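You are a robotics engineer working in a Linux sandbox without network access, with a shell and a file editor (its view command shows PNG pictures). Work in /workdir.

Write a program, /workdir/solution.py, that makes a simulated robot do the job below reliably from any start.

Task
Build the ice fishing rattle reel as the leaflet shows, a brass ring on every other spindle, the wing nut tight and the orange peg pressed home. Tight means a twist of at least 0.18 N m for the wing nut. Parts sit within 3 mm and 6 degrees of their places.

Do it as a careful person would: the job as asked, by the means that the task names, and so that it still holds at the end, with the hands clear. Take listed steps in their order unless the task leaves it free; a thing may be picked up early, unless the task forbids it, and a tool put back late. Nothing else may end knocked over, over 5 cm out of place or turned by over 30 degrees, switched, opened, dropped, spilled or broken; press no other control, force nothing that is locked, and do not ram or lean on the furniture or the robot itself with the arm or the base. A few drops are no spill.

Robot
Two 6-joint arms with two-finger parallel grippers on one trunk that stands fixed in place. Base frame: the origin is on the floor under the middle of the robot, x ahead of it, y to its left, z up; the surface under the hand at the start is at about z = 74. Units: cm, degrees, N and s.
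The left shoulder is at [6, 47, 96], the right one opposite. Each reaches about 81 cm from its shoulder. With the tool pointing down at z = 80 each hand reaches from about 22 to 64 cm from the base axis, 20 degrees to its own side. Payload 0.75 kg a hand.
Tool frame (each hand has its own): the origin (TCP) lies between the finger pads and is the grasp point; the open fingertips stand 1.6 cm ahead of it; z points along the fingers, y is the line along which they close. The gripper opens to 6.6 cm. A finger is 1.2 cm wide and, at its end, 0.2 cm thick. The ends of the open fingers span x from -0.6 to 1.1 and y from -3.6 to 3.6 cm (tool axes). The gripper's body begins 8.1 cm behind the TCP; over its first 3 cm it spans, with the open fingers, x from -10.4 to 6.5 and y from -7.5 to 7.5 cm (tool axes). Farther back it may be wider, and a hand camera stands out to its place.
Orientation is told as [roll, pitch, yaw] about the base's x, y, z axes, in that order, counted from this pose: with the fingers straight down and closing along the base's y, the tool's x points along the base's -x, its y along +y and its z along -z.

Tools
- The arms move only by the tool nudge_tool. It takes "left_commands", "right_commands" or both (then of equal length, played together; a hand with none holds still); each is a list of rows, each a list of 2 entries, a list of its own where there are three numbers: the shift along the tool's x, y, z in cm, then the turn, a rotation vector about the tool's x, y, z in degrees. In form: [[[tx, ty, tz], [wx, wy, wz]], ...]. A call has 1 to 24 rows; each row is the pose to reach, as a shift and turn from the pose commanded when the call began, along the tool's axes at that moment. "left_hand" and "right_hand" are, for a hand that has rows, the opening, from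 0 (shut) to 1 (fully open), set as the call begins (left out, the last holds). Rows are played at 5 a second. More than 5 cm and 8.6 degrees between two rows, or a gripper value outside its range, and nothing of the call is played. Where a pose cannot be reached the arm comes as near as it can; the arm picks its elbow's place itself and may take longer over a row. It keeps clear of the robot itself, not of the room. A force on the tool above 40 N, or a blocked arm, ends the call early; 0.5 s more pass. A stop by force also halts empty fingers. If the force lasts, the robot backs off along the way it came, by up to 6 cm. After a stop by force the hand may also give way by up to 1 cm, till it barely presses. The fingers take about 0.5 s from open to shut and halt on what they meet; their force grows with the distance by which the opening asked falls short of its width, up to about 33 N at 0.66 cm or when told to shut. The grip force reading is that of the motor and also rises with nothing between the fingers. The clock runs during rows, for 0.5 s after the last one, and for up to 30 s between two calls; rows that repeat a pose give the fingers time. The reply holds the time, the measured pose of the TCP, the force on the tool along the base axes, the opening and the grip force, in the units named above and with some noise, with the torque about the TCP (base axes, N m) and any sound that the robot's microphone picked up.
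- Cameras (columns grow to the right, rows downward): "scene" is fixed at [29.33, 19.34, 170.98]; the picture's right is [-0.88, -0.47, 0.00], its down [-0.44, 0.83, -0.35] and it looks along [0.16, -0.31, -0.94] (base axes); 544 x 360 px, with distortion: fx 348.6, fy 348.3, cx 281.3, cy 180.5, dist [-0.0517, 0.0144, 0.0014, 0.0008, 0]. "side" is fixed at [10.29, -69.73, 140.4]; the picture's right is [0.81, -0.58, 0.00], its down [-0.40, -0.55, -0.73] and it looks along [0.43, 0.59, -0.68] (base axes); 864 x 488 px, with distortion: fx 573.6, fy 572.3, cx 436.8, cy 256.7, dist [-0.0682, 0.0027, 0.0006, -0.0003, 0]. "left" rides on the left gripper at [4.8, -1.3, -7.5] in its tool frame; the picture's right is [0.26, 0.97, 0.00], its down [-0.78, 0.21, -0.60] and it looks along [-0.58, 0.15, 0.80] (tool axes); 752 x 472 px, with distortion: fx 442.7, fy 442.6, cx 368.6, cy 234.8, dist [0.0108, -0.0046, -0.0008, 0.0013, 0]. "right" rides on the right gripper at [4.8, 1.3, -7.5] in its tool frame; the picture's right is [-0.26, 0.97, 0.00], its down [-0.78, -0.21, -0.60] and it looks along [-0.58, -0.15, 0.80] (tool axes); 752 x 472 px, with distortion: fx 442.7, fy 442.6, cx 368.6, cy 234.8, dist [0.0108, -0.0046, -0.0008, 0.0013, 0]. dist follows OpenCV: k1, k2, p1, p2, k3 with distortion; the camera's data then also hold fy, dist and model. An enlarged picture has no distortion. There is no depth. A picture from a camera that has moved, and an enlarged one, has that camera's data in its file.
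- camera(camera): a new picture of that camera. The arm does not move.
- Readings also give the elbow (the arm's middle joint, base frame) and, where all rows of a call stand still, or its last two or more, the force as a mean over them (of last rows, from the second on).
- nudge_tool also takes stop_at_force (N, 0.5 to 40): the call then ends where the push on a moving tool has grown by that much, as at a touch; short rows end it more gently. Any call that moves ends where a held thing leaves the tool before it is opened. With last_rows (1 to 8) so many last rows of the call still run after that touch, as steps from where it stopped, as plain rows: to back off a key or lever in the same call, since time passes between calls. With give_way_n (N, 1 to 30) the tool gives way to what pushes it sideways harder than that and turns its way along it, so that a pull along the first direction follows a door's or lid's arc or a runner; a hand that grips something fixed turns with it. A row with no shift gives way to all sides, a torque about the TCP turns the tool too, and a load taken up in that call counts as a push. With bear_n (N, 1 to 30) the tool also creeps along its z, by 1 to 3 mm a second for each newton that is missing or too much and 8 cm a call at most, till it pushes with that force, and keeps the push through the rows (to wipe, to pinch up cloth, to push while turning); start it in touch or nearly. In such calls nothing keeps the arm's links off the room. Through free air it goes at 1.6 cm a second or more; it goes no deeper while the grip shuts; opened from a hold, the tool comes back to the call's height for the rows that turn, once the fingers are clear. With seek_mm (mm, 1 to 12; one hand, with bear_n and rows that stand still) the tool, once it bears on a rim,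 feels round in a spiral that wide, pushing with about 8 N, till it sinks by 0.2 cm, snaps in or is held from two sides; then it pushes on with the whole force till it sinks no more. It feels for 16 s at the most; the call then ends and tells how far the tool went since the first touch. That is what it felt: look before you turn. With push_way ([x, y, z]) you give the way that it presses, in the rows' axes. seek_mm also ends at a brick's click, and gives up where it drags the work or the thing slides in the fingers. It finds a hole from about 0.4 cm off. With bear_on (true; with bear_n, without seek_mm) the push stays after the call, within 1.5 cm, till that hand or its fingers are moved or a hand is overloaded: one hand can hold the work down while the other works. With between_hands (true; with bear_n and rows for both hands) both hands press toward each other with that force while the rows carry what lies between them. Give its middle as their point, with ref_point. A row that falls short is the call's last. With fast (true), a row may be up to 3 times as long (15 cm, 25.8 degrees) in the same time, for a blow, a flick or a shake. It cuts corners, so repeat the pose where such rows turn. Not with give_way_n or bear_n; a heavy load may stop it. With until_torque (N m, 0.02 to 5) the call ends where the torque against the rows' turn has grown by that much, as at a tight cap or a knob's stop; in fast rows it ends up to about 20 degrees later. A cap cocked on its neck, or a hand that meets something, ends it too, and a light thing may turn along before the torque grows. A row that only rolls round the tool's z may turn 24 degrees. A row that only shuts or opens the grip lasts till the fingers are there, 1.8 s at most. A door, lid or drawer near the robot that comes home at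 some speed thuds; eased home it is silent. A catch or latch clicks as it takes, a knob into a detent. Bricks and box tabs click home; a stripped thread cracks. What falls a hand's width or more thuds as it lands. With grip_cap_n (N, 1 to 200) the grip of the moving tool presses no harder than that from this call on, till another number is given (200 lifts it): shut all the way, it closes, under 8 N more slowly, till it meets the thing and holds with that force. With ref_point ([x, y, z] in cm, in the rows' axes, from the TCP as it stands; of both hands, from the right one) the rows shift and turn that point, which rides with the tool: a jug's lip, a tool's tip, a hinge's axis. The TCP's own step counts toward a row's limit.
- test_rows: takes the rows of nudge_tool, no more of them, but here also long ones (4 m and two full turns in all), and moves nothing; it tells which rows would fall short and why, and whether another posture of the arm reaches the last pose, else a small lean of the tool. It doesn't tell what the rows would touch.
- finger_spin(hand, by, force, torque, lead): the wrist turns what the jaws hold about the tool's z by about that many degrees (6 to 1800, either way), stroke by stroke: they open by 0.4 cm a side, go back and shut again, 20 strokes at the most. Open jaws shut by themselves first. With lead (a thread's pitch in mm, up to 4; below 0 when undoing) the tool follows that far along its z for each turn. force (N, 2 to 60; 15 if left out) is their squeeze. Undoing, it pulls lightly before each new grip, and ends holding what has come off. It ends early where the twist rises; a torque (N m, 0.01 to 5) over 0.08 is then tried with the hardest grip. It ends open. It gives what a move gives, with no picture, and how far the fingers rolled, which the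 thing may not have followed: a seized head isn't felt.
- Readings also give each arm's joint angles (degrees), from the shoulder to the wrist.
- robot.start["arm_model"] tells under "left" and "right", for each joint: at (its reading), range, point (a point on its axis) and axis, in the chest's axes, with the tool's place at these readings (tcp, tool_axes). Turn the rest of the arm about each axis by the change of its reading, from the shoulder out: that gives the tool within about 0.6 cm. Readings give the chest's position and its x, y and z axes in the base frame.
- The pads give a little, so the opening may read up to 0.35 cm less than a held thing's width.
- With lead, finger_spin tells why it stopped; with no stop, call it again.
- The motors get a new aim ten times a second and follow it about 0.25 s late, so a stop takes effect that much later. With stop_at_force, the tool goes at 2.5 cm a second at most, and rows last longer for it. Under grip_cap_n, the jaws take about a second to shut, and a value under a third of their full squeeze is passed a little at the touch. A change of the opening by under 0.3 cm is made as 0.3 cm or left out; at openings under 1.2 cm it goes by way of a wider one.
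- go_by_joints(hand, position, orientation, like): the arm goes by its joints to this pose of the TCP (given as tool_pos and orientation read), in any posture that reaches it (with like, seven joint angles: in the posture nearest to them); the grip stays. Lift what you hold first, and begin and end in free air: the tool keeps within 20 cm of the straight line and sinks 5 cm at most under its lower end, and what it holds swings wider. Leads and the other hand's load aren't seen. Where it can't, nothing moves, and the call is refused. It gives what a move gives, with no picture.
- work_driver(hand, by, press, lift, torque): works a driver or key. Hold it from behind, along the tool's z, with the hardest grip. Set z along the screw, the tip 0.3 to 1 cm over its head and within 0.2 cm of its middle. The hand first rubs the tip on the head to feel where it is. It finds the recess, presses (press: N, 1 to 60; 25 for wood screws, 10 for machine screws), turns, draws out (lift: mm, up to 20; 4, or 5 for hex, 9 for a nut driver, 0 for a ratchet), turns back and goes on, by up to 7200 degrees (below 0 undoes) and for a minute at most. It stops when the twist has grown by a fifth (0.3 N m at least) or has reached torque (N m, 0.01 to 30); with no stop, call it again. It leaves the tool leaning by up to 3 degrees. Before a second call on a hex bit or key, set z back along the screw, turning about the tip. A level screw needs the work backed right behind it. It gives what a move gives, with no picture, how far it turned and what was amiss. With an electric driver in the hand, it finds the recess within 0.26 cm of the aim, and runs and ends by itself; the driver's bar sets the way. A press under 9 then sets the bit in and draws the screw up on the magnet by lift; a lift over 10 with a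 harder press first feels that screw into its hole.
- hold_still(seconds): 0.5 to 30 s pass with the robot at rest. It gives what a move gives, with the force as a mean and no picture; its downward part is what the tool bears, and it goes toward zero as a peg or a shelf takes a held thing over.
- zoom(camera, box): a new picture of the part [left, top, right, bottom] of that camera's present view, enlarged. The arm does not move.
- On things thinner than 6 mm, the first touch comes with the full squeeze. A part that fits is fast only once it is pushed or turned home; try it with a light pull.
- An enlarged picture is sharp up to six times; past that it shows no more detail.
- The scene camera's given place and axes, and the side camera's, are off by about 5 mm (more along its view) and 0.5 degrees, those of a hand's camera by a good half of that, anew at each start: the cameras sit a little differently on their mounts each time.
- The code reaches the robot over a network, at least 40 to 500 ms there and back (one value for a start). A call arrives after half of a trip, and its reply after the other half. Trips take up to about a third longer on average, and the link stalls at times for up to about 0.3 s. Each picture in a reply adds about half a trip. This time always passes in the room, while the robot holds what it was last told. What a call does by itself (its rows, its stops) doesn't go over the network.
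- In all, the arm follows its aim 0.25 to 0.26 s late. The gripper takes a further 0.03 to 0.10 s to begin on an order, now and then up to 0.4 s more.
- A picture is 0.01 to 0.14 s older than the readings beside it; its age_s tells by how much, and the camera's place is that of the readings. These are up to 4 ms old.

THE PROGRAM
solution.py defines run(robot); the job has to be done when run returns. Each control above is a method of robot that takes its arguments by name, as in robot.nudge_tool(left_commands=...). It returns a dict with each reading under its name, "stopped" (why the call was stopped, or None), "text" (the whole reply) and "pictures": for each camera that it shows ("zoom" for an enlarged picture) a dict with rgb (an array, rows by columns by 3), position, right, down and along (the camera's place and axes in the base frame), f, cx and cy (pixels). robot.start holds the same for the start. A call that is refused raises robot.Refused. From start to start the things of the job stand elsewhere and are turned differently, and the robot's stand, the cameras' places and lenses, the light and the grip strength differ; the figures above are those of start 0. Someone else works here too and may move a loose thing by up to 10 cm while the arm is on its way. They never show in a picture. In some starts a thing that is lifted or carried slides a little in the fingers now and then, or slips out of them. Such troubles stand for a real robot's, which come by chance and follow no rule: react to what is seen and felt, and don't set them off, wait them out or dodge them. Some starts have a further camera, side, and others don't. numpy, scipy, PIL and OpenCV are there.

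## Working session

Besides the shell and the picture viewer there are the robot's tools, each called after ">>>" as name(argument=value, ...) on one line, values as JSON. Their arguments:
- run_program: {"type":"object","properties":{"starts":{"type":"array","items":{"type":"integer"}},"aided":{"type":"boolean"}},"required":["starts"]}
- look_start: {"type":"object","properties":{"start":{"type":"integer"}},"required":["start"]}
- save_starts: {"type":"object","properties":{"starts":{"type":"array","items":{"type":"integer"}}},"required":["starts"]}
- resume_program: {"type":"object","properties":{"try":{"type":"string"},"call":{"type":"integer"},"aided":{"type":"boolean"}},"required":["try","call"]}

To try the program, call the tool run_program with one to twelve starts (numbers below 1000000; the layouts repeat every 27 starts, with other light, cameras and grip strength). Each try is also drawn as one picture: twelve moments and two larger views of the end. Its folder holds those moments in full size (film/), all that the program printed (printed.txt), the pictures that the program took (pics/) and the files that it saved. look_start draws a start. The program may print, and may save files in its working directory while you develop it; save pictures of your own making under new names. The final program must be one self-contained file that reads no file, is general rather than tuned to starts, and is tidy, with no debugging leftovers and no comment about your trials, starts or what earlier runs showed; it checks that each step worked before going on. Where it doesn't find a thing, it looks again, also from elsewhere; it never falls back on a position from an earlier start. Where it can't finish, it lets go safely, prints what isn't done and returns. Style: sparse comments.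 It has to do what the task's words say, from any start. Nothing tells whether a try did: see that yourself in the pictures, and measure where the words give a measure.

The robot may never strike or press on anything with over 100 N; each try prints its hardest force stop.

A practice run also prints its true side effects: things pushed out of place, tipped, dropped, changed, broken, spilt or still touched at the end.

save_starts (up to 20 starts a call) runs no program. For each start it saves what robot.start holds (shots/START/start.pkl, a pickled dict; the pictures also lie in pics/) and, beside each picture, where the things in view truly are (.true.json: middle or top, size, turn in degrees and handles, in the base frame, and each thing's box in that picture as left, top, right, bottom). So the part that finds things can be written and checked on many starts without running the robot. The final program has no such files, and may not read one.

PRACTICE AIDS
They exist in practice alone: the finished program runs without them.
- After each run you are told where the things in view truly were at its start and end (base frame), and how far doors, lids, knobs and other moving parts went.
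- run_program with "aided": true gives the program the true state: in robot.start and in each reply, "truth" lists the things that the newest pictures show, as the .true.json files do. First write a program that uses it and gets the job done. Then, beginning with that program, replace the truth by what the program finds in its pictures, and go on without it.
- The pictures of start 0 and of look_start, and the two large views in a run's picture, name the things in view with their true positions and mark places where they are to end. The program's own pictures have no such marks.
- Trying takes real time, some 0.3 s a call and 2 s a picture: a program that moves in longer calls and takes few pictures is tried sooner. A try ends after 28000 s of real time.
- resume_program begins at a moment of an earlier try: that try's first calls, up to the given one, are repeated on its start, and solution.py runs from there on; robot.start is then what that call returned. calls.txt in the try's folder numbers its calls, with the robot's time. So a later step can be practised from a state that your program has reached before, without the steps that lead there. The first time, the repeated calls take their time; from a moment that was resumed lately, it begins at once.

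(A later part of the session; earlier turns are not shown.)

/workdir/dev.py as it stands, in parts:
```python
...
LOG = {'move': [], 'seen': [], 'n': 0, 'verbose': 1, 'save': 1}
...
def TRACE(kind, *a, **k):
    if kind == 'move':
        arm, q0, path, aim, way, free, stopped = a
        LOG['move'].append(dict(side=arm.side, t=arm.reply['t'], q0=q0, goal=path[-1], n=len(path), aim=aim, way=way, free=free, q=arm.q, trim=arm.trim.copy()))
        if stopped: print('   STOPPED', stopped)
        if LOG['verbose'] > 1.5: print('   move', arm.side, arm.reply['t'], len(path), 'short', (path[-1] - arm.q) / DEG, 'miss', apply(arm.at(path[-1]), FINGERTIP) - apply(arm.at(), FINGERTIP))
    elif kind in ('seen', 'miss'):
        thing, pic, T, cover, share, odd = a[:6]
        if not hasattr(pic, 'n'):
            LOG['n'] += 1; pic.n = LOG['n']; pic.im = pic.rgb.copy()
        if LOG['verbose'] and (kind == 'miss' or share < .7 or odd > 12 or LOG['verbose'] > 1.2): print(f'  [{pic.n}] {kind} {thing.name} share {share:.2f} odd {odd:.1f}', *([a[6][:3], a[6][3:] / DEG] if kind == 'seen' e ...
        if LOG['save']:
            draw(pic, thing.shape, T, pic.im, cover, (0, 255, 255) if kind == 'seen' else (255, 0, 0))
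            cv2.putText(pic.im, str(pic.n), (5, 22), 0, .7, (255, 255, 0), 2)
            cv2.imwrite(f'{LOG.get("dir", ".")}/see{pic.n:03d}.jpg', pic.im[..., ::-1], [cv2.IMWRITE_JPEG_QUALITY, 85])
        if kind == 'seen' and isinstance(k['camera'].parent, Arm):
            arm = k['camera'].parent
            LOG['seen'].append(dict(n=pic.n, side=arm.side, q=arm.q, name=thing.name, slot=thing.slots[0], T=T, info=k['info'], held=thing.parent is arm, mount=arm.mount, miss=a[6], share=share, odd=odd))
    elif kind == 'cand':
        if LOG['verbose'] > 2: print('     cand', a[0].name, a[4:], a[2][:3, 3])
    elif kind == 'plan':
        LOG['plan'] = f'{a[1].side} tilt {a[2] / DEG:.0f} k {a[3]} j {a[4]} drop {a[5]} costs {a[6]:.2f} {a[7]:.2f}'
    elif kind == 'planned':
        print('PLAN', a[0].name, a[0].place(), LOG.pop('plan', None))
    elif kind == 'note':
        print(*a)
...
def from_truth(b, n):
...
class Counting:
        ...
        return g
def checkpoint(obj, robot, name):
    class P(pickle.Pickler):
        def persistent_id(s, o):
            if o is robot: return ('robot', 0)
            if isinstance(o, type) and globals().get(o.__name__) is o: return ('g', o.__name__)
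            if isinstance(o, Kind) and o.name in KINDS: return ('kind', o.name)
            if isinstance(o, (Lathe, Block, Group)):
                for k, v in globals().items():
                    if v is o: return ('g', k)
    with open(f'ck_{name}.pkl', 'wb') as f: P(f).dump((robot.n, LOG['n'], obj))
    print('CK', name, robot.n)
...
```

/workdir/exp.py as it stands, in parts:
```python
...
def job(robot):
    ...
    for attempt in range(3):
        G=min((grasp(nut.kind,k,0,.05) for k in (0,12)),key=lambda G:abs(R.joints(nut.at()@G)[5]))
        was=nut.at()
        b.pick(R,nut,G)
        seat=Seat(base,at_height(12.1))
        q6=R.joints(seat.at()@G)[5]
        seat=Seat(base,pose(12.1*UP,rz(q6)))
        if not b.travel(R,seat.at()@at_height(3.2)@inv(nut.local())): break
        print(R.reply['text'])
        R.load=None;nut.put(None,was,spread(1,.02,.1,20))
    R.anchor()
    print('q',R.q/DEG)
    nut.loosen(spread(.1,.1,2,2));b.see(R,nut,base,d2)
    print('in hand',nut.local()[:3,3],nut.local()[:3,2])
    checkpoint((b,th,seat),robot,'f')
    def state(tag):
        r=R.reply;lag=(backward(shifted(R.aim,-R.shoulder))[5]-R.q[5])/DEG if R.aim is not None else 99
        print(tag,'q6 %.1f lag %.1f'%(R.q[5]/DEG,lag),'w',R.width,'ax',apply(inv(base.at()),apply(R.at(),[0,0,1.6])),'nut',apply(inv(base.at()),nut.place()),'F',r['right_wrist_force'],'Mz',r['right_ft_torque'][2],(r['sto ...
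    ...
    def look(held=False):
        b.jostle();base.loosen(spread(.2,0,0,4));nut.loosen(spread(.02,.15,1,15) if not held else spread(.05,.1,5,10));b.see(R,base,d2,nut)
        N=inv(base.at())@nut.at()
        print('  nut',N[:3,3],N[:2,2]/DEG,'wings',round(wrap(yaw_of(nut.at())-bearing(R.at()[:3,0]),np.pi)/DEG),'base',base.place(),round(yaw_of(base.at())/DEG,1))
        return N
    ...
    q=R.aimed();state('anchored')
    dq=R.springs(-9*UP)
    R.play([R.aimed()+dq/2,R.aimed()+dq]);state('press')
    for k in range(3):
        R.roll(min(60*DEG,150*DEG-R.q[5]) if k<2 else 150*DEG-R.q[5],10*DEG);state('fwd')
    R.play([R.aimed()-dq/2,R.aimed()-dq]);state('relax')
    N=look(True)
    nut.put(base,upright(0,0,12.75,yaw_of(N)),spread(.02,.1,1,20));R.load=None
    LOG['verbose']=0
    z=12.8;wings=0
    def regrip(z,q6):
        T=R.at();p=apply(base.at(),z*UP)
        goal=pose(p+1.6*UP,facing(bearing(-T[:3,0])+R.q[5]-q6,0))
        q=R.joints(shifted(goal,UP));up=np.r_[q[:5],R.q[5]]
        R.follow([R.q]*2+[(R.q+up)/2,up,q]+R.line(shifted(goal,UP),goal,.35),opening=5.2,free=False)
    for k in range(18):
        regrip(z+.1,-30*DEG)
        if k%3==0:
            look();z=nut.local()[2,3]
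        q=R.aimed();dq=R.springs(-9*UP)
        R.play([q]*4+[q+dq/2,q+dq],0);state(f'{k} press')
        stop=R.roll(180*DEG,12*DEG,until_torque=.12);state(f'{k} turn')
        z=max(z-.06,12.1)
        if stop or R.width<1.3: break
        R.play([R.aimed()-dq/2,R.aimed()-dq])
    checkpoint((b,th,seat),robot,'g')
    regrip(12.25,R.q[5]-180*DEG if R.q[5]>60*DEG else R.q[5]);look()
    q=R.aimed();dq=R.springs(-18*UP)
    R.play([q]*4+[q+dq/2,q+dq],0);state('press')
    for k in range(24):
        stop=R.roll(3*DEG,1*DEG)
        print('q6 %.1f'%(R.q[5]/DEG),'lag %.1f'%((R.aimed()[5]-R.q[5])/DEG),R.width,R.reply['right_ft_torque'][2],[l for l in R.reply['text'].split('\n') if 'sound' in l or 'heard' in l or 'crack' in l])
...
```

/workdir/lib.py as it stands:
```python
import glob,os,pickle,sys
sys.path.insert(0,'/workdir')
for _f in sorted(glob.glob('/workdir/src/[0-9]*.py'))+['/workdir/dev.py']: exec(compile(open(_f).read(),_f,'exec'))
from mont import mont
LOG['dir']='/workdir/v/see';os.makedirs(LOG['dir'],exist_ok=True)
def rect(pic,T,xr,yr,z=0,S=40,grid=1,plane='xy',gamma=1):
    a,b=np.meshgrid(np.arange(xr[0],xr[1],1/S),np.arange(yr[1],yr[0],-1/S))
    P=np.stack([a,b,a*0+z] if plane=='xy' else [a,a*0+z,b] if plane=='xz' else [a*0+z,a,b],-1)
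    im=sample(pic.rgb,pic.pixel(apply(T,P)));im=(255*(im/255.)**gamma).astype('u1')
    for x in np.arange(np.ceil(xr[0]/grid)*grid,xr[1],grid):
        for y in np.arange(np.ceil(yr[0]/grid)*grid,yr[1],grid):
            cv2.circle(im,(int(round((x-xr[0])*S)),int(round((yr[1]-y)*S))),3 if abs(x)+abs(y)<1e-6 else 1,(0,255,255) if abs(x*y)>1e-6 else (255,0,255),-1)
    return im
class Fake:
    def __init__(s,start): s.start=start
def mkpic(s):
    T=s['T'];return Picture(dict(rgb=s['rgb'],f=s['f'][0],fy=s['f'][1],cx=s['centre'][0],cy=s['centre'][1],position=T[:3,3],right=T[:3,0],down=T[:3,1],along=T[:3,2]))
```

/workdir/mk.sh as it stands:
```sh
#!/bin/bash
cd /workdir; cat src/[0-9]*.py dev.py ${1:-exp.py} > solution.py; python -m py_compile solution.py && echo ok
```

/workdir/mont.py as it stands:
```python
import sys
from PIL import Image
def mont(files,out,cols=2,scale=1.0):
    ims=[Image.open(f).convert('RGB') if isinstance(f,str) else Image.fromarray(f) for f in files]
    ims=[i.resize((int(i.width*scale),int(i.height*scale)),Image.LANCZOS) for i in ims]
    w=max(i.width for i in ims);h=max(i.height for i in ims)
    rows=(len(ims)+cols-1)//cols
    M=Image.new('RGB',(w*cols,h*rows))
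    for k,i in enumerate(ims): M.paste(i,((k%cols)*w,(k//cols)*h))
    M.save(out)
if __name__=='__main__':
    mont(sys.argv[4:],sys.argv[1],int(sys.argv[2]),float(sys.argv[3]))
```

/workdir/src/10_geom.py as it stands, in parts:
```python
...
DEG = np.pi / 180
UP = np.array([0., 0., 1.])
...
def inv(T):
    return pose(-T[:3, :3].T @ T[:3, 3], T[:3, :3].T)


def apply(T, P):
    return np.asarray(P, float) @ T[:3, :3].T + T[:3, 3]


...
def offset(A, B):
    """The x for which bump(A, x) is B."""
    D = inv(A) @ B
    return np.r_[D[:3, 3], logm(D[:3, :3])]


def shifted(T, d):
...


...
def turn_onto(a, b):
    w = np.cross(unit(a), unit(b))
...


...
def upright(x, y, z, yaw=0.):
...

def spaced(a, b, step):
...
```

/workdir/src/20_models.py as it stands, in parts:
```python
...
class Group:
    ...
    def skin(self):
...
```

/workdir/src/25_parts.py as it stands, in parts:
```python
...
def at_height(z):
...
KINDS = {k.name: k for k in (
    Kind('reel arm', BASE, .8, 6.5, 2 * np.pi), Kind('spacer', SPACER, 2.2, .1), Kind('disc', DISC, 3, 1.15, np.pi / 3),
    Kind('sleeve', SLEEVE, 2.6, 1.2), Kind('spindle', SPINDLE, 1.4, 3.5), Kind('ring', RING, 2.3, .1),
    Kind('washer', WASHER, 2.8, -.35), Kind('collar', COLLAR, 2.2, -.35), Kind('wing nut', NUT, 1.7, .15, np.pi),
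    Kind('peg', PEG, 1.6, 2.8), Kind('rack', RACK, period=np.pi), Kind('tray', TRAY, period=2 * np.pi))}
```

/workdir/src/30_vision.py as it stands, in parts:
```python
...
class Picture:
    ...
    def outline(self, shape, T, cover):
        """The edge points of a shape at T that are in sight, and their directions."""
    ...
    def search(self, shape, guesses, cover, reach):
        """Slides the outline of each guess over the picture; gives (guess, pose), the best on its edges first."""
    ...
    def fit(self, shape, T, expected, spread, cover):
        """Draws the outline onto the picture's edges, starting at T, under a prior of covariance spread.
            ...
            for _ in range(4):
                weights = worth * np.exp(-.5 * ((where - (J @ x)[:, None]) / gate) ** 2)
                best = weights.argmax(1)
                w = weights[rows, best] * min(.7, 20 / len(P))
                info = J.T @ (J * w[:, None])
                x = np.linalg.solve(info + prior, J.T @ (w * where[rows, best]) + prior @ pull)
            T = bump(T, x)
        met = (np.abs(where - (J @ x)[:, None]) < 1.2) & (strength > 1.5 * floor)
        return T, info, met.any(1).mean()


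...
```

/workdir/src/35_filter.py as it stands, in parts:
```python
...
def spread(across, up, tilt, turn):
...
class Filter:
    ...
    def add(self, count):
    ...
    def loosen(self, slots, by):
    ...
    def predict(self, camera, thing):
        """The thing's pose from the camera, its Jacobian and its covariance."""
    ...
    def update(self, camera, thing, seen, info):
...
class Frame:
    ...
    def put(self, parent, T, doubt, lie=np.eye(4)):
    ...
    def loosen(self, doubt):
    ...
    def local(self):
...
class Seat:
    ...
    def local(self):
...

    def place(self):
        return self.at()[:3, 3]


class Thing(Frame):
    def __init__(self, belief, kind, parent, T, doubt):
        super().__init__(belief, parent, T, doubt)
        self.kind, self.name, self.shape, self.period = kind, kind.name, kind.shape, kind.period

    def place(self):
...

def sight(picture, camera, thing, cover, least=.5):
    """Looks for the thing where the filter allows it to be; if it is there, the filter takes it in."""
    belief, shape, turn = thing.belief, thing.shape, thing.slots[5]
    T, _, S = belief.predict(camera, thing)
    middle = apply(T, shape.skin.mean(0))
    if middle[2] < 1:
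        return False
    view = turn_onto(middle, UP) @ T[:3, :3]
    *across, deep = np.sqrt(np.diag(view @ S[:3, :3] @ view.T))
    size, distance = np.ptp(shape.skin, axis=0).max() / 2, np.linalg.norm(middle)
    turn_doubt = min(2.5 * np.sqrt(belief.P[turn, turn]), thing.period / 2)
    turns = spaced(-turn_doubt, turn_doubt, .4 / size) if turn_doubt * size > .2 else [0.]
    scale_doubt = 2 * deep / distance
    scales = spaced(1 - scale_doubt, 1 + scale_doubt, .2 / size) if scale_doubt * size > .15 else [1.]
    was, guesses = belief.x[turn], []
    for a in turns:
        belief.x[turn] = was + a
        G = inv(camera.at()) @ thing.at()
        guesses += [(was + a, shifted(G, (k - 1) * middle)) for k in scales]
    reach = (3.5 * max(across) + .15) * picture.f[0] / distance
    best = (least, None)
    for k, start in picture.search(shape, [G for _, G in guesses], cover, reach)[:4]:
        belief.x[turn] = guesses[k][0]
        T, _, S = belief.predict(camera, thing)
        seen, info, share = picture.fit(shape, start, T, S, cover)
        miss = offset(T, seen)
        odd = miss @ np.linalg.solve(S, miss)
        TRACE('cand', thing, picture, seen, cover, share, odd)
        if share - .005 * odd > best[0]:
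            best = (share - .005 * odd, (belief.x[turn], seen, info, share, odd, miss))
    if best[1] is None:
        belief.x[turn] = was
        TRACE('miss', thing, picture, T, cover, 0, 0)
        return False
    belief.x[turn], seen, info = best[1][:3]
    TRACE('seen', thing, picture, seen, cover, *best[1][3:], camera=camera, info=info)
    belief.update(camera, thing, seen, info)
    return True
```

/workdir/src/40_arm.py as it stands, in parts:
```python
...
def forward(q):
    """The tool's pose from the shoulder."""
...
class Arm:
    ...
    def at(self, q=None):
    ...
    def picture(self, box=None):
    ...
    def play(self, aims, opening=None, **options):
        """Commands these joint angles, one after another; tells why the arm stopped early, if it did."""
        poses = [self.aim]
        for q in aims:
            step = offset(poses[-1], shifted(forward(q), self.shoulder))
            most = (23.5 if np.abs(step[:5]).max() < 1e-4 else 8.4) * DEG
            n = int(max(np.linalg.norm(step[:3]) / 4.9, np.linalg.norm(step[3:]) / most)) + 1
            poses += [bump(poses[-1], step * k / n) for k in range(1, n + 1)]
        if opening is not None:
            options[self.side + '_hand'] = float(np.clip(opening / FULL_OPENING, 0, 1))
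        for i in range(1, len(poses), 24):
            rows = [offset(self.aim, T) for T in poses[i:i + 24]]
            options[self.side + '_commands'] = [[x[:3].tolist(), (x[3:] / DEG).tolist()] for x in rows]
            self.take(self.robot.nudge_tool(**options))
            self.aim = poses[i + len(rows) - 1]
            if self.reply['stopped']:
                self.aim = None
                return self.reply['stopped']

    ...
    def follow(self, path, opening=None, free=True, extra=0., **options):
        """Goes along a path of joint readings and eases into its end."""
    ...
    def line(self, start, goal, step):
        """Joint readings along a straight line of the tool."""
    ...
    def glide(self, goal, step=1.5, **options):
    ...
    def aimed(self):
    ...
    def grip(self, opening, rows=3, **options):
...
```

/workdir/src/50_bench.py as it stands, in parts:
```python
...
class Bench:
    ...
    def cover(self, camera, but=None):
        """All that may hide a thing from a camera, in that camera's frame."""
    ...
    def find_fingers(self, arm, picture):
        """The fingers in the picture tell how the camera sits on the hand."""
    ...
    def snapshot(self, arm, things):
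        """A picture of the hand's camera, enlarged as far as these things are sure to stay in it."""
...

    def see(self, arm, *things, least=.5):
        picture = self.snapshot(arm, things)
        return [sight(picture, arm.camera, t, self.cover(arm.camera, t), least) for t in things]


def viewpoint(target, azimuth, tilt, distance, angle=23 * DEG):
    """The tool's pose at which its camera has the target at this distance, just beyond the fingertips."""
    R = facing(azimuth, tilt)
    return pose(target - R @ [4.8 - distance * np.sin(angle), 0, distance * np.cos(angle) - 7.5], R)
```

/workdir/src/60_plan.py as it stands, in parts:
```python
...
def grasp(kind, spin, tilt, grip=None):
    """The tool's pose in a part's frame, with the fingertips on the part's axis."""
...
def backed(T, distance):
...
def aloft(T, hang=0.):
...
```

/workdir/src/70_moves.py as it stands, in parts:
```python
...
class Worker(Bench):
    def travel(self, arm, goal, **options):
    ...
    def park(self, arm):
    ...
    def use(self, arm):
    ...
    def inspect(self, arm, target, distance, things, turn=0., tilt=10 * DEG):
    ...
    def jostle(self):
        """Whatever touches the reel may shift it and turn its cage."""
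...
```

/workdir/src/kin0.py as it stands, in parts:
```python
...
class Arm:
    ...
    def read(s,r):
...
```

```bash
cd /workdir && python - <<'E'
s=open('src/40_arm.py').read()
a=s.index("        poses = [self.aim]\n"); b=s.index("        if opening is not None:\n            options[self.side + '_hand'] = float")
s=s[:a]+'''        poses, last = [self.aim], self.aimed()
        for q in aims:
            rolls = np.abs(q - last)[:5].max() < 1e-6
            step = offset(forward(last), forward(q))
            turn = max(np.abs(q - last).max(), np.linalg.norm(step[3:]))
            n = int(max(np.linalg.norm(step[:3]) / 4.7, turn / ((23.5 if rolls else 8.2) * DEG))) + 1
            poses += [shifted(forward(last + (q - last) * k / n), self.shoulder) for k in range(1, n + 1)]
            last = q
'''+s[b:]
s=s.replace("poses, last = [self.aim], self.aimed()","last = self.aimed()\n        poses = [self.aim]")
open('src/40_arm.py','w').write(s)
s=open('exp.py').read()
s=s.replace("if stop or R.width<1.3: break","if R.width<1.3: return\n        if stop: break")
s=s.replace("    print(R.reply['text'])\n    R.play","    R.play")
open('exp.py','w').write(s)
E
./mk.sh; sed -n '/def play/,/def lead/p' src/40_arm.py
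```

```text
ok
    def play(self, aims, opening=None, **options):
        """Commands these joint angles, one after another; tells why the arm stopped early, if it did."""
        last = self.aimed()
        poses = [self.aim]
        for q in aims:
            rolls = np.abs(q - last)[:5].max() < 1e-6
            step = offset(forward(last), forward(q))
            turn = max(np.abs(q - last).max(), np.linalg.norm(step[3:]))
            n = int(max(np.linalg.norm(step[:3]) / 4.7, turn / ((23.5 if rolls else 8.2) * DEG))) + 1
            poses += [shifted(forward(last + (q - last) * k / n), self.shoulder) for k in range(1, n + 1)]
            last = q
        if opening is not None:
            options[self.side + '_hand'] = float(np.clip(opening / FULL_OPENING, 0, 1))
        for i in range(1, len(poses), 24):
            rows = [offset(self.aim, T) for T in poses[i:i + 24]]
            options[self.side + '_commands'] = [[x[:3].tolist(), (x[3:] / DEG).tolist()] for x in rows]
            self.take(self.robot.nudge_tool(**options))
            self.aim = poses[i + len(rows) - 1]
            if self.reply['stopped']:
                self.aim = None
                return self.reply['stopped']

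    def lead(self, q, way):
```

>>> resume_program(try="019_start0", call=254)

```text
start 0: the program ran to its end; ended at 591 s after 36 calls; force stops 0; side effects: rr nut is still touched; picture: runs/029_start0/film.png
truly, at the start (base frame, cm): reel arm middle [47.4, -9.6, 80.5], turned -82.0 degrees; nylon spacer middle [42.9, 7.4, 74.6], turned 10.0 degrees; reel disc middle [46.1, 21.3, 75.2], turned -91.0 degrees; reel disc middle [61.9, 16.7, 75.2], turned 3.0 degrees; hub sleeve middle [33.1, 9.2, 75.6], turned -179.0 degrees; cage spindle middle [55.8, -26.4, 78.5], turned -95.0 degrees; cage spindle middle [60.2, -26.8, 78.5], turned -95.0 degrees; cage spindle middle [55.5, -30.4, 78.5], turned -95.0 degrees; cage spindle middle [59.8, -30.8, 78.5], turned -95.0 degrees; cage spindle middle [55.1, -34.4, 78.5], turned -95.0 degrees; cage spindle middle [59.5, -34.8, 78.5], turned -95.0 degrees; rattle ring middle [59.5, -18.3, 74.6], turned 106.0 degrees; rattle ring middle [65.8, -13.3, 74.6], turned -169.0 degrees; rattle ring middle [64.9, -23.7, 74.6], turned 8.0 degrees; drag washer middle [36.2, -14.8, 76.2], turned -91.0 degrees; steel collar middle [36.2, -19.3, 76.2], turned -91.0 degrees
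truly, at the end (base frame, cm): reel arm middle [46.3, -11.7, 80.5], turned -97.0 degrees; reel disc middle [47.0, -5.9, 78.4], turned -43.0 degrees; reel disc middle [47.0, -5.9, 84.0], turned 18.0 degrees; cage spindle middle [50.2, -8.8, 80.5], turned -29.0 degrees; cage spindle middle [51.2, -4.6, 80.5], turned -87.0 degrees; cage spindle middle [47.9, -1.5, 80.5], turned -28.0 degrees; cage spindle middle [43.7, -2.9, 80.5], turned -88.0 degrees; cage spindle middle [42.8, -7.2, 80.5], turned -54.0 degrees; cage spindle middle [46.0, -10.2, 80.5], turned -74.0 degrees; rattle ring middle [50.2, -8.7, 78.8], turned -162.0 degrees; rattle ring middle [42.9, -7.3, 78.8], turned -12.0 degrees; drag washer middle [47.0, -5.9, 85.4], turned -113.0 degrees; steel collar middle [47.0, -5.9, 85.8], turned -127.0 degrees; wing nut middle [47.0, -5.9, 87.8], turned -13.0 degrees; line guide peg middle [33.9, -40.5, 74.8], turned 137.0 degrees; parts board middle [36.2, -19.8, 75.4], turned -91.0 degrees
PLAN wing nut [35.83 -6.52 74.  ] right tilt -20 k 11 j 23 drop 0 costs 1.75 0.00
  [57] seen wing nut share 0.70 odd 4.6 [-0.11 -0.03 -0.01] [0.01 0.03 0.17]
  gripped wing nut 1.54 [-0.06 -0.01 -0.04]
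  gripped wing nut 1.65 [-0.03 -0.12  0.  ]
q [45.53 52.54 35.34 -0.3  90.92  0.22]
  [59] seen reel arm share 0.63 odd 1.8 [0.01 0.02 0.  ] [-0.03  0.02  0.01]
in hand [0.27 0.   1.56] [-0.01  0.02 -1.  ]
CK f 275
  lower 1.50 [-0.07 -0.09 -0.17]
  lower 0.68 [-0.1  -0.06  0.16]
down q6 -0.2 lag -0.3 w 1.62 ax [-0.13  0.09 12.91] nut [ 0.06 -0.1  12.95] F [4.3, 5.6, 1.4] Mz 0.01  []
back q6 -4.9 lag 99.0 w 1.62 ax [-0.15  0.09 12.95] nut [ 0.06 -0.08 12.98] F [2.2, 1.8, 1.6] Mz 0.05 stopped in row 3 (right hand): the torque grew by the amount []
  [60] seen disc share 0.80 odd 12.8 [-0.1   0.01 -0.  ] [-0.   -0.17 -0.73]
  nut [ 0.02 -0.06 12.95] [-0.16  0.77] wings -7 base [46.17 -6.69 74.  ] -92.4
anchored q6 -4.9 lag -0.0 w 1.62 ax [-0.15  0.07 12.95] nut [ 0.06 -0.09 12.95] F [1.2, 1.3, 1.0] Mz -0.02  []
press q6 -4.9 lag 0.0 w 1.62 ax [-0.14  0.07 12.93] nut [ 0.07 -0.09 12.93] F [-1.7, -0.9, 11.2] Mz 0.0  []
fwd q6 54.4 lag 0.7 w 1.62 ax [-0.01  0.23 12.91] nut [-0.05 -0.04 12.92] F [-3.8, -4.6, 12.0] Mz 0.02  []
fwd q6 114.5 lag 0.5 w 1.62 ax [ 0.17  0.16 12.85] nut [-0.08  0.06 12.86] F [-7.2, -6.9, 12.4] Mz 0.05  []
fwd q6 150.0 lag 0.6 w 1.62 ax [ 0.08  0.15 12.88] nut [-0.18  0.21 12.89] F [-5.7, -5.1, 15.8] Mz 0.05  []
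relax q6 150.4 lag 0.1 w 1.6 ax [-0.04  0.18 13.  ] nut [-0.3   0.24 13.01] F [-5.0, -4.5, -6.1] Mz 0.01  []
  [61] seen reel arm share 0.57 odd 1.7 [ 0.29  0.14 -0.  ] [-0.    0.01  0.67]
  [61] miss disc share 0.00 odd 0.0
  nut [-0.65 -0.02 13.01] [ 0.48 -0.59] wings -9 base [46.29 -6.99 74.  ] -92.6
  nut [-0.01  0.05 13.03] [-0.79  1.27] wings -10 base [46.19 -6.38 74.  ] -93.4
0 press q6 -29.8 lag -0.2 w 0.25 ax [ 0.93  0.08 12.6 ] nut [-0.01  0.05 13.03] F [-3.8, -4.3, 17.6] Mz 0.01  []
0 turn q6 65.1 lag 99.0 w 0.25 ax [-0.86 -1.14 12.32] nut [-0.01  0.05 13.03] F [2.1, 2.3, 3.0] Mz -0.01 stopped in row 9 (right hand): the torque grew by the amount []
```

```bash
cd /workdir && python - <<'E'
s=open('src/50_bench.py').read()
a=s.index("    def see(self"); b=s.index("def viewpoint")
s=s[:a]+'''    def see(self, arm, *things):
        return self.read(self.snapshot(arm, things), arm.camera, things)

    def read(self, picture, camera, things):
        """Finds these things in a picture, the one that shows most first; tells which were found."""
        def shown(t):
            return len(picture.outline(t.shape, inv(camera.at()) @ t.at(), self.cover(camera, t))[0])
        found = {}
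        for thing in sorted(things, key=shown, reverse=True):
            found[thing] = sight(picture, camera, thing, self.cover(camera, thing))
        return [found[t] for t in things]


'''+s[b:]
open('src/50_bench.py','w').write(s)
s=open('dev.py').read()
a=s.index("def checkpoint(")
s=s[:a]+'''import io
def freeze(obj):
    class P(pickle.Pickler):
        def persistent_id(s, o):
            if isinstance(o, (Counting, Fake)): return ('robot', 0)
            if isinstance(o, type) and globals().get(o.__name__) is o: return ('g', o.__name__)
            if isinstance(o, Kind) and o.name in KINDS: return ('kind', o.name)
            if isinstance(o, Picture): return ('pic', cv2.imencode('.png', o.rgb)[1].tobytes(), o.f, o.centre, o.dist, o.T)
            if isinstance(o, (Lathe, Block, Group)):
                for k, v in globals().items():
                    if v is o: return ('g', k)
    f = io.BytesIO(); P(f).dump(obj)
    return f.getvalue()
class Fake:
    def __init__(s, start=None): s.start = start
def thaw(data, robot=None):
    class U(pickle.Unpickler):
        def persistent_load(s, p):
            if p[0] == 'pic':
                T = p[5]
                return Picture(dict(rgb=cv2.imdecode(np.frombuffer(p[1], 'u1'), 1), f=p[2][0], fy=p[2][1], cx=p[3][0], cy=p[3][1], dist=p[4], position=T[:3, 3], right=T[:3, 0], down=T[:3, 1], along=T[:3, 2]))
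            return (robot or Fake()) if p[0] == 'robot' else globals()[p[1]] if p[0] == 'g' else KINDS[p[1]]
    return U(io.BytesIO(data)).load()
def checkpoint(obj, robot, name):
    open(f'ck_{name}.pkl', 'wb').write(freeze((robot.n, LOG['n'], obj)))
    print('CK', name, robot.n)
def restore(path, robot):
    robot.n, LOG['n'], obj = thaw(open(path, 'rb').read(), robot)
    return obj
_read = Bench.read
def read_and_keep(self, picture, camera, things):
    firsts = [a.first for a in self.arms]; replies = [a.reply for a in self.arms]
    for a in self.arms: a.first = None; a.reply = {k: v for k, v in a.reply.items() if k != 'pictures'}
    data = freeze((self, picture, camera, things)) if LOG['save'] else None
    for a, f, r in zip(self.arms, firsts, replies): a.first, a.reply = f, r
    LOG['odd'] = False
    out = _read(self, picture, camera, things)
    if data and (LOG['odd'] or LOG['save'] > 1): open(f'pre{picture.n:03d}.pkl', 'wb').write(data)
    return out
Bench.read = read_and_keep
'''
s=s.replace("""        if LOG['verbose'] and (kind == 'miss'""","""        if kind == 'miss' or share < .65 or odd > 12: LOG['odd'] = True
        if LOG['verbose'] and (kind == 'miss'""")
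open('dev.py','w').write(s)
s=open('lib.py').read()
s=s.replace("class Fake:\n    def __init__(s,start): s.start=start\n","")
open('lib.py','w').write(s)
s=open('exp.py').read()
s=s.replace("b.jostle();base.loosen(spread(.2,0,0,4));","b.jostle();base.loosen(spread(.2,0,0,4));b.cage.loosen(spread(0,0,0,8));")
s=s.replace("LOG['verbose']=0","LOG['verbose']=1")
open('exp.py','w').write(s)
E
./mk.sh
```

```text
ok
```

>>> resume_program(try="019_start0", call=254)

```text
start 0: the program ran to its end; ended at 591 s after 36 calls; force stops 0; side effects: rr nut is still touched; picture: runs/030_start0/film.png
truly, at the start (base frame, cm): reel arm middle [47.4, -9.6, 80.5], turned -82.0 degrees; nylon spacer middle [42.9, 7.4, 74.6], turned 10.0 degrees; reel disc middle [46.1, 21.3, 75.2], turned -91.0 degrees; reel disc middle [61.9, 16.7, 75.2], turned 3.0 degrees; hub sleeve middle [33.1, 9.2, 75.6], turned -179.0 degrees; cage spindle middle [55.8, -26.4, 78.5], turned -95.0 degrees; cage spindle middle [60.2, -26.8, 78.5], turned -95.0 degrees; cage spindle middle [55.5, -30.4, 78.5], turned -95.0 degrees; cage spindle middle [59.8, -30.8, 78.5], turned -95.0 degrees; cage spindle middle [55.1, -34.4, 78.5], turned -95.0 degrees; cage spindle middle [59.5, -34.8, 78.5], turned -95.0 degrees; rattle ring middle [59.5, -18.3, 74.6], turned 106.0 degrees; rattle ring middle [65.8, -13.3, 74.6], turned -169.0 degrees; rattle ring middle [64.9, -23.7, 74.6], turned 8.0 degrees; drag washer middle [36.2, -14.8, 76.2], turned -91.0 degrees; steel collar middle [36.2, -19.3, 76.2], turned -91.0 degrees
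truly, at the end (base frame, cm): reel arm middle [45.8, -12.1, 80.6], turned -98.0 degrees; reel disc middle [46.7, -6.3, 78.4], turned -45.0 degrees; reel disc middle [46.7, -6.3, 84.0], turned 15.0 degrees; cage spindle middle [49.8, -9.4, 80.5], turned -31.0 degrees; cage spindle middle [50.9, -5.2, 80.5], turned -89.0 degrees; cage spindle middle [47.8, -2.0, 80.5], turned -30.0 degrees; cage spindle middle [43.6, -3.2, 80.5], turned -90.0 degrees; cage spindle middle [42.5, -7.5, 80.5], turned -56.0 degrees; cage spindle middle [45.6, -10.5, 80.5], turned -76.0 degrees; rattle ring middle [49.9, -9.3, 78.8], turned -164.0 degrees; rattle ring middle [42.6, -7.5, 78.8], turned -14.0 degrees; drag washer middle [46.7, -6.2, 85.4], turned -112.0 degrees; steel collar middle [46.7, -6.3, 85.9], turned -125.0 degrees; wing nut middle [46.7, -6.2, 87.8], turned -29.0 degrees; line guide peg middle [33.9, -40.5, 74.8], turned 137.0 degrees; parts board middle [36.2, -19.8, 75.4], turned -91.0 degrees
PLAN wing nut [35.83 -6.52 74.  ] right tilt -20 k 11 j 23 drop 0 costs 1.75 0.00
  [57] seen wing nut share 0.69 odd 5.1 [-0.12 -0.02 -0.01] [0.   0.02 0.16]
  gripped wing nut 1.54 [-0.08  0.04 -0.09]
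  gripped wing nut 1.62 [-0.   -0.07 -0.03]
q [45.52 52.49 35.3  -0.3  90.81  0.02]
  [59] seen reel arm share 0.68 odd 0.9 [0.   0.02 0.  ] [-0.02  0.01  0.03]
in hand [ 0.29 -0.    1.6 ] [-0.01  0.01 -1.  ]
CK f 275
  lower 1.50 [-0.07 -0.02 -0.08]
  lower 0.64 [-0.01 -0.06  0.28]
down q6 -0.2 lag -0.3 w 1.62 ax [-0.15  0.19 13.02] nut [ 0.06 -0.01 13.02] F [2.0, 4.0, 0.4] Mz 0.0  []
back q6 -5.2 lag 99.0 w 1.62 ax [-0.2   0.14 12.94] nut [ 0.02 -0.04 12.94] F [1.9, 1.7, 2.9] Mz 0.05 stopped in row 3 (right hand): the torque grew by the amount []
  nut [-0.   -0.04 12.9 ] [-0.8  -0.24] wings -5 base [46.14 -6.7  74.  ] -87.6
anchored q6 -5.2 lag -0.1 w 1.62 ax [-0.17  0.09 13.11] nut [ 0.06 -0.1  13.1 ] F [-4.1, -2.5, 0.1] Mz -0.02  []
press q6 -5.2 lag -0.1 w 1.6 ax [-0.2   0.1  12.94] nut [ 0.04 -0.09 12.93] F [2.6, 2.4, 14.7] Mz 0.03  []
fwd q6 54.1 lag 0.6 w 1.62 ax [ 0.02  0.29 12.88] nut [-0.03 -0.01 12.88] F [-4.0, -4.9, 11.5] Mz 0.04  []
fwd q6 114.1 lag 0.7 w 1.62 ax [ 0.12  0.2  12.89] nut [-0.17  0.09 12.89] F [-5.8, -5.6, 16.7] Mz 0.06  []
fwd q6 150.1 lag 0.6 w 1.62 ax [-0.04  0.07 12.95] nut [-0.33  0.15 12.94] F [-7.6, -6.9, 15.8] Mz 0.04  []
relax q6 150.6 lag 0.1 w 1.6 ax [-0.05  0.15 13.05] nut [-0.34  0.23 13.04] F [-4.3, -4.5, -5.3] Mz -0.01  []
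  [61] miss disc share 0.00 odd 0.0
  nut [-0.4   0.15 13.05] [0.56 0.08] wings -9 base [46.09 -6.64 74.  ] -95.2
  nut [-0.   -0.01 12.84] [-0.33  0.4 ] wings -18 base [46.32 -6.16 74.  ] -102.8
0 press q6 -30.0 lag 0.1 w 1.26 ax [ 0.94 -0.03 12.28] nut [-0.   -0.01 12.84] F [-4.8, -7.3, 15.3] Mz 0.01  []
0 turn q6 75.2 lag 99.0 w 0.03 ax [-0.41 -1.62 11.84] nut [-0.   -0.01 12.84] F [0.7, 0.9, 5.2] Mz -0.11 stopped in row 11 (right hand): the torque grew by the amoun []
```

```bash
cd /workdir && ls runs/030_start0/*.pkl; cat > re.py <<'E'
from lib import *
# re.py file.pkl... : replay sightings
LOG['verbose']=3;LOG['save']=1
for f in sys.argv[1:]:
    b,pic,cam,things=thaw(open(f,'rb').read())
    print(f,_read(b,pic,cam,things),pic.n)
E
mv re.py redo.py; python redo.py runs/030_start0/pre061.pkl; python mont.py v/m.png 2 1 runs/030_start0/see060.jpg runs/030_start0/see061.jpg runs/030_start0/see062.jpg
```

```text
runs/030_start0/ck_f.pkl
runs/030_start0/log.pkl
runs/030_start0/pre061.pklTraceback (most recent call last):
  File "/workdir/redo.py", line 6, in <module>
    print(f,_read(b,pic,cam,things),pic.n)
            ^^^^^
NameError: name '_read' is not defined. Did you mean: 'spread'?
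```

View /workdir/v/m.png

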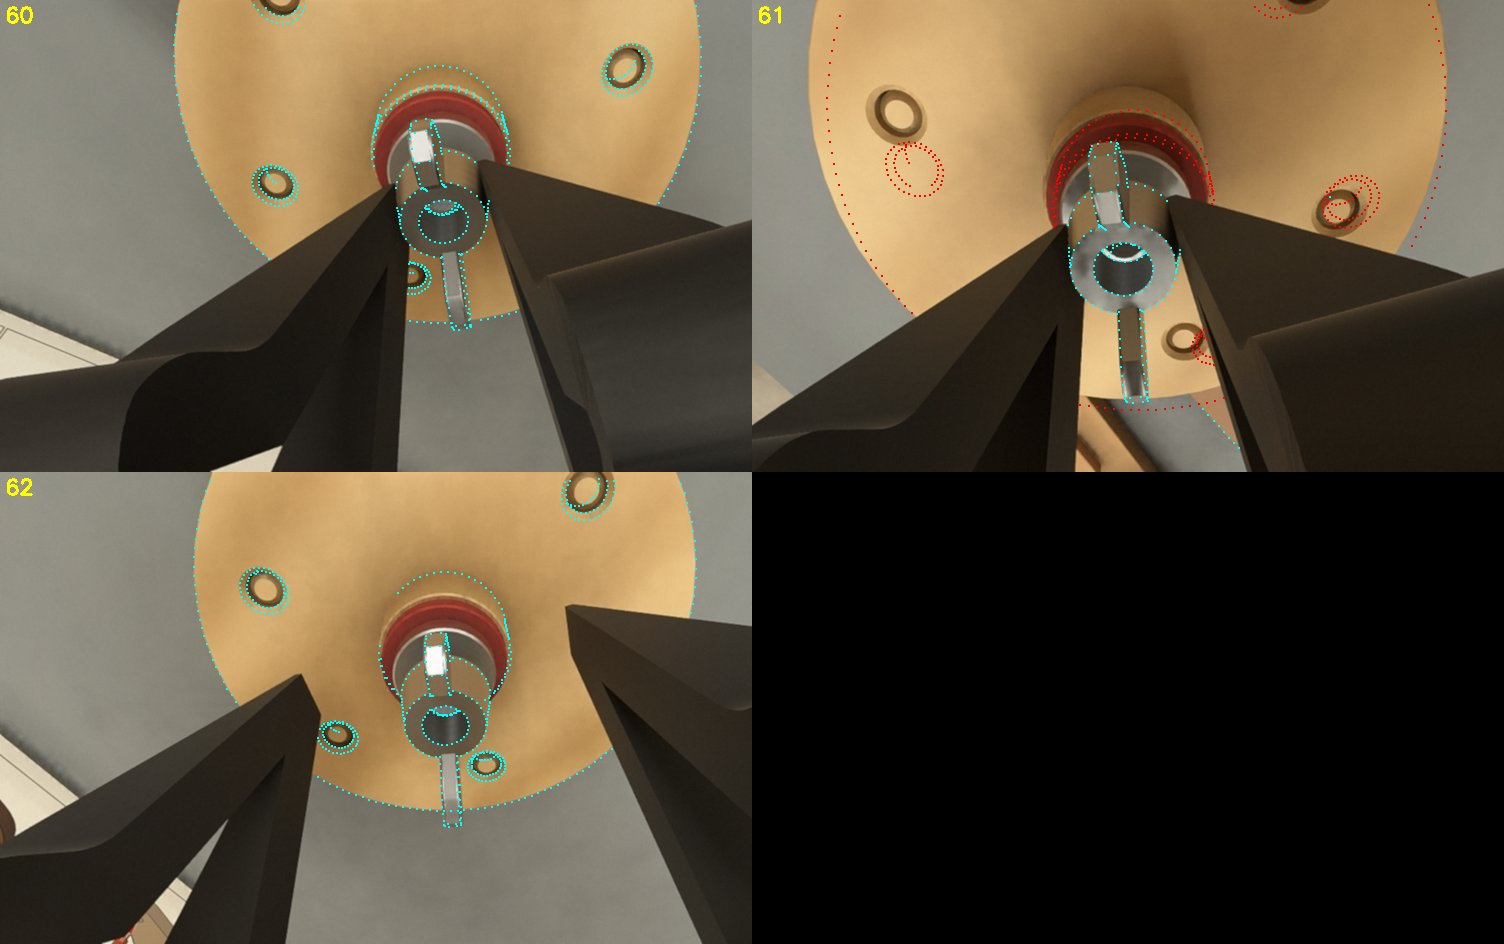

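```bash
cd /workdir && python - <<'E'
s=open('src/35_filter.py').read()
a=s.index("def sight(")
s=s[:a]+'''def sight(picture, camera, thing, cover, least=.5):
    """Looks for the thing where the filter allows it to be; if it is there, the filter takes it in."""
    belief, shape, before = thing.belief, thing.shape, thing.belief.x
    T, H, S = belief.predict(camera, thing)
    middle = apply(T, shape.skin.mean(0))
    if middle[2] < 1:
        return False
    view = turn_onto(middle, UP) @ T[:3, :3]
    *across, deep = np.sqrt(np.diag(view @ S[:3, :3] @ view.T))
    size, distance = np.ptp(shape.skin, axis=0).max() / 2, np.linalg.norm(middle)
    turn_doubt = min(2.5 * np.sqrt(S[5, 5]), thing.period / 2)
    turns = spaced(-turn_doubt, turn_doubt, .4 / size) if turn_doubt * size > .2 else [0.]
    scale_doubt = 2 * deep / distance
    scales = spaced(1 - scale_doubt, 1 + scale_doubt, .2 / size) if scale_doubt * size > .15 else [1.]
    guesses = []
    for a in turns:
        belief.x = before + a * belief.P @ H[5] / S[5, 5]
        G = inv(camera.at()) @ thing.at()
        guesses += [(belief.x, a * a / S[5, 5], shifted(G, (k - 1) * middle)) for k in scales]
    reach = (3.5 * max(across) + .15) * picture.f[0] / distance
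    best = (least, None)
    for k, start in picture.search(shape, [guess[2] for guess in guesses], cover, reach)[:4]:
        belief.x, odd, _ = guesses[k]
        T, _, S = belief.predict(camera, thing)
        seen, info, share = picture.fit(shape, start, T, S, cover)
        miss = offset(T, seen)
        odd += miss @ np.linalg.solve(S, miss)
        TRACE('cand', thing, picture, seen, cover, share, odd)
        if share - .005 * odd > best[0]:
            best = (share - .005 * odd, (belief.x, seen, info, share, odd, miss))
    if best[1] is None:
        belief.x = before
        TRACE('miss', thing, picture, inv(camera.at()) @ thing.at(), cover, 0, 0)
        return False
    belief.x, seen, info = best[1][:3]
    TRACE('seen', thing, picture, seen, cover, *best[1][3:], camera=camera, info=info)
    belief.update(camera, thing, seen, info)
    return True
'''
s=s.replace('''    def place(self):
        return self.at()[:3, 3]


def sight''','''    def place(self):
        return self.at()[:3, 3]

    def hosts(self):
        """The thing itself and all that it sits on."""
        return [self] + (self.parent.hosts() if isinstance(self.parent, Thing) else [])


def sight''')
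open('src/35_filter.py','w').write(s)
s=open('src/30_vision.py').read()
s=s.replace("        return T, info, met.any(1).mean()","        return T, info, met.any(1).sum() / (len(P) + 8)")
open('src/30_vision.py','w').write(s)
s=open('src/50_bench.py').read()
a=s.index("        found = {}\n"); b=s.index("def viewpoint")
s=s[:a]+'''        found, counts = {}, {t: shown(t) for t in things}
        for thing in sorted(things, key=counts.get, reverse=True):
            cover = self.cover(camera, thing)
            found[thing] = counts[thing] > 20 and sight(picture, camera, thing, cover)
            if counts[thing] > 60 and not found[thing]:
                before, root = self.belief.P.copy(), thing.hosts()[-1]
                root.loosen(spread(.6, 0, 0, 0) if root.parent is None else spread(.4, .4, 8, 0))
                for host in thing.hosts():
                    host.loosen(spread(0, 0, 0, 10 if host.period else 0))
                found[thing] = sight(picture, camera, thing, cover, .55)
                if not found[thing]:
                    self.belief.P = before
        return [found[t] for t in things]


'''+s[b:]
open('src/50_bench.py','w').write(s)
s=open('dev.py').read()
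s=s.replace("_read = Bench.read","plain_read = Bench.read").replace("out = _read(","out = plain_read(")
open('dev.py','w').write(s)
s=open('exp.py').read()
s=s.replace("            look();z=nut.local()[2,3]\n","""            look();z=nut.local()[2,3]
            off=apply(inv(base.at()),apply(R.at(),[0,0,1.6]))
            if np.linalg.norm(off[:2])>.35: print('again',off);regrip(z+.1,-30*DEG)
""")
open('exp.py','w').write(s)
E
sed -i 's/_read(/plain_read(/' redo.py; python redo.py runs/030_start0/pre061.pkl; ./mk.sh
```

```text
     cand disc (np.float64(0.47073170731707314), np.float64(3.126295209524371)) [-0.09 -4.2  13.93]
     cand disc (np.float64(0.47073170731707314), np.float64(3.128147195542939)) [-0.09 -4.2  13.93]
     cand disc (np.float64(0.4444444444444444), np.float64(2.488864885835183)) [-0.1  -4.19 13.94]
     cand disc (np.float64(0.32065217391304346), np.float64(0.5092933615869445)) [-0.16 -3.88 14.16]
  [1] miss disc share 0.00 odd 0.0
     cand disc (np.float64(0.49144254278728605), np.float64(0.9326350577757753)) [-0.09 -4.24 13.89]
     cand disc (np.float64(0.47317073170731705), np.float64(0.49626847079281405)) [-0.09 -4.2  13.93]
     cand disc (np.float64(0.4009546539379475), np.float64(0.8805376294880293)) [-0.1  -4.24 13.9 ]
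     cand disc (np.float64(0.4794188861985472), np.float64(0.5046330003990698)) [-0.09 -4.2  13.93]
  [1] miss disc share 0.00 odd 0.0
     cand wing nut (np.float64(0.8144329896907216), np.float64(0.5875060006607411)) [-0.16 -1.78 10.42]
     cand wing nut (np.float64(0.5661375661375662), np.float64(6.500313560360891)) [-0.17 -1.78 10.43]
     cand wing nut (np.float64(0.6069364161849711), np.float64(2.4375038756758185)) [-0.17 -1.78 10.42]
     cand wing nut (np.float64(0.8144329896907216), np.float64(0.5874379063547388)) [-0.16 -1.78 10.42]
  [1] seen wing nut share 0.81 odd 0.6 [-0.   -0.01 -0.02] [-2.25  0.98  1.69]
runs/030_start0/pre061.pkl [False, False, True] 1
ok
```

>>> resume_program(try="019_start0", call=254)

```text
start 0: the program ran to its end; ended at 559 s after 16 calls; force stops 0; side effects: none; picture: runs/031_start0/film.png
truly, at the start (base frame, cm): reel arm middle [47.4, -9.6, 80.5], turned -82.0 degrees; nylon spacer middle [42.9, 7.4, 74.6], turned 10.0 degrees; reel disc middle [46.1, 21.3, 75.2], turned -91.0 degrees; reel disc middle [61.9, 16.7, 75.2], turned 3.0 degrees; hub sleeve middle [33.1, 9.2, 75.6], turned -179.0 degrees; cage spindle middle [55.8, -26.4, 78.5], turned -95.0 degrees; cage spindle middle [60.2, -26.8, 78.5], turned -95.0 degrees; cage spindle middle [55.5, -30.4, 78.5], turned -95.0 degrees; cage spindle middle [59.8, -30.8, 78.5], turned -95.0 degrees; cage spindle middle [55.1, -34.4, 78.5], turned -95.0 degrees; cage spindle middle [59.5, -34.8, 78.5], turned -95.0 degrees; rattle ring middle [59.5, -18.3, 74.6], turned 106.0 degrees; rattle ring middle [65.8, -13.3, 74.6], turned -169.0 degrees; rattle ring middle [64.9, -23.7, 74.6], turned 8.0 degrees; drag washer middle [36.2,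 -14.8, 76.2], turned -91.0 degrees; steel collar middle [36.2, -19.3, 76.2], turned -91.0 degrees
truly, at the end (base frame, cm): reel arm middle [46.6, -12.6, 80.5], turned -89.0 degrees; reel disc middle [46.6, -6.8, 78.4], turned -36.0 degrees; reel disc middle [46.6, -6.8, 84.0], turned 25.0 degrees; cage spindle middle [50.2, -9.4, 80.5], turned -22.0 degrees; cage spindle middle [43.0, -4.2, 80.5], turned -81.0 degrees; cage spindle middle [42.6, -8.6, 80.5], turned -47.0 degrees; cage spindle middle [46.1, -11.2, 80.5], turned -67.0 degrees; rattle ring middle [50.2, -9.2, 78.8], turned -155.0 degrees; rattle ring middle [42.7, -8.7, 78.8], turned -5.0 degrees; drag washer middle [46.6, -6.8, 85.4], turned -105.0 degrees; steel collar middle [46.5, -6.8, 85.8], turned -119.0 degrees; wing nut middle [52.3, -20.8, 74.7], turned 46.0 degrees; line guide peg middle [33.9, -40.5, 74.8], turned 137.0 degrees; spindle stand middle [57.7, -30.4, 75.1], turned -94.0 degrees; parts board middle [36.2, -19.8, 75.4], turned -91.0 degrees; leaflet middle [80.1, -12.9, 87.3], turned -92.0 degrees
PLAN wing nut [35.83 -6.52 74.  ] right tilt -20 k 11 j 23 drop 0 costs 1.75 0.00
  [57] seen wing nut share 0.68 odd 5.0 [-0.11 -0.03 -0.01] [-0.    0.03  0.2 ]
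  gripped wing nut 1.54 [-0.07  0.07 -0.03]
   STOPPED stopped in row 17 (right hand): the held thing left the tool; the commanded pose is now the measured one
  [58] miss wing nut share 0.00 odd 0.0
  [58] miss wing nut share 0.00 odd 0.0
TROUBLE the wing nut is not where it was
```

```bash
cd /workdir && cp exp.py exp_nut.py && python - <<'E'
from lib import *
L=pickle.load(open('runs/019_start0/log.pkl','rb'))
for s in L['seen']:
    if s['held']: print(s['n'],s['name'],s['miss'][:3],s['miss'][3:]/DEG)
E
cat > exp.py <<'E'
def run(robot):
    try: job(Counting(robot))
    except Trouble as e: print('TROUBLE',e)
    finally: pickle.dump(LOG,open('log.pkl','wb'))
def job(robot):
    b=Worker(robot);L,R=b.arms;b.cage=None;LOG['verbose']=0;LOG['save']=0
    for a in b.arms: b.find_fingers(a,a.first)
    th=from_truth(b,0)
    nut=b.add('wing nut',None,upright(36,-6.8,74,6*DEG),spread(.4,.02,.1,5))
    base=b.base=th['reel arm'][0]
    b.park(L);b.use(R)
    for turn,tilt in((.8,0),(-.8,25)): b.inspect(R,apply(base.at(),[4,0,4]),28,[base],turn,tilt*DEG)
    def trial(tag,part,G):
        b.travel(R,backed(part.at()@G,5),opening=4)
        if not b.see(R,part)[0]: print('lost');return False
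        T=part.at()@G;was=part.at()
        R.follow(R.line(R.at(),backed(T,2),1.5)+R.line(backed(T,2),T,.5),free=False)
        held=inv(R.at())@part.at();R.grip(0,rows=4);out=[R.width,round(held[2,3],2)]
        part.put(R,held,spread(.15,.2,4,5 if part.period else 0));R.load=part
        R.glide(shifted(R.at(),1.6*UP),.5,free=False)
        top=aloft(R.at(),1);s=R.glide(top,2.5);q=R.q
        for k in range(3):
            if s: break
            s=R.follow([q+np.array([-a,0,0,0,0,a])*DEG for a in (6,12,18,24,30,24,18,12,6,0)])
            part.loosen(spread(.1,.2,3,3 if part.period else 0))
            if not s: out+=['|',b.see(R,part)[0],R.width,round(part.local()[2,3],2)]
        print(tag,round(R.reply['t']),*out,s[:20] if s else '')
        if not s:
            R.glide(was@at_height(2)@inv(part.local()),2.5);R.glide(was@inv(part.local()),.5,free=False)
        R.grip(4);R.load=None;part.put(None,was,spread(.6,.02,.1,10 if part.period else 0))
        return True
    b.inspect(R,nut.place(),20,[nut])
    ring=th['ring'][0]
    for k in range(4):
        Gb=grasp(nut.kind,1,10*DEG)
        Gw=shifted(grasp(nut.kind,0,10*DEG,.4),[-1.45,0,0])
        trial('boss',nut,Gb);trial('wing',nut,Gw)
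        trial('ring',ring,grasp(ring.kind,0,20*DEG)) if k else None
        if not k: ring.put(None,upright(*ring.place(),50*DEG),spread(.4,.02,.1,0))
E
./mk.sh
```

```text
1 fingers [ 0.   -0.27  0.12] [ 0.05 -0.02  0.08]
2 fingers [-0.05 -0.01  0.35] [ 0.16  0.11 -0.27]
8 reel arm [-0.29 -0.05 -0.02] [-0.66  2.37 -0.91]
11 spacer [ 0.03  0.   -0.02] [0.04 0.25 0.  ]
14 disc [ 0.02 -0.01  0.07] [-0.2   0.04  1.47]
17 sleeve [ 0.06  0.14 -0.02] [0.01 0.34 0.  ]
18 sleeve [0.02 0.05 0.02] [ 1.47 -0.66  0.  ]
21 spindle [ 0.04  0.08 -0.03] [ 0.14 -0.64 -0.  ]
24 spindle [ 0.05  0.   -0.05] [-0.22 -0.61  0.  ]
27 spindle [ 0.05  0.01 -0.  ] [ 0.01 -0.49  0.  ]
30 spindle [ 0.02  0.05 -0.  ] [ 0.01 -0.32  0.  ]
33 spindle [-0.01  0.01 -0.  ] [-0.12  0.12 -0.  ]
36 spindle [ 0.06 -0.02 -0.04] [-0.11 -0.58  0.  ]
39 ring [0.01 0.06 0.01] [0.3  0.26 0.  ]
42 ring [ 0.01  0.   -0.01] [0.7 0.1 0. ]
45 ring [-0.07 -0.01  0.03] [-0.12  0.17  0.  ]
48 disc [ 0.06 -0.09  0.04] [-0.28 -0.08  1.64]
51 washer [ 0.09 -0.06  0.  ] [-0.31 -0.08  0.  ]
54 collar [ 0.15  0.03 -0.15] [-0.07 -0.46 -0.  ]
ok
```

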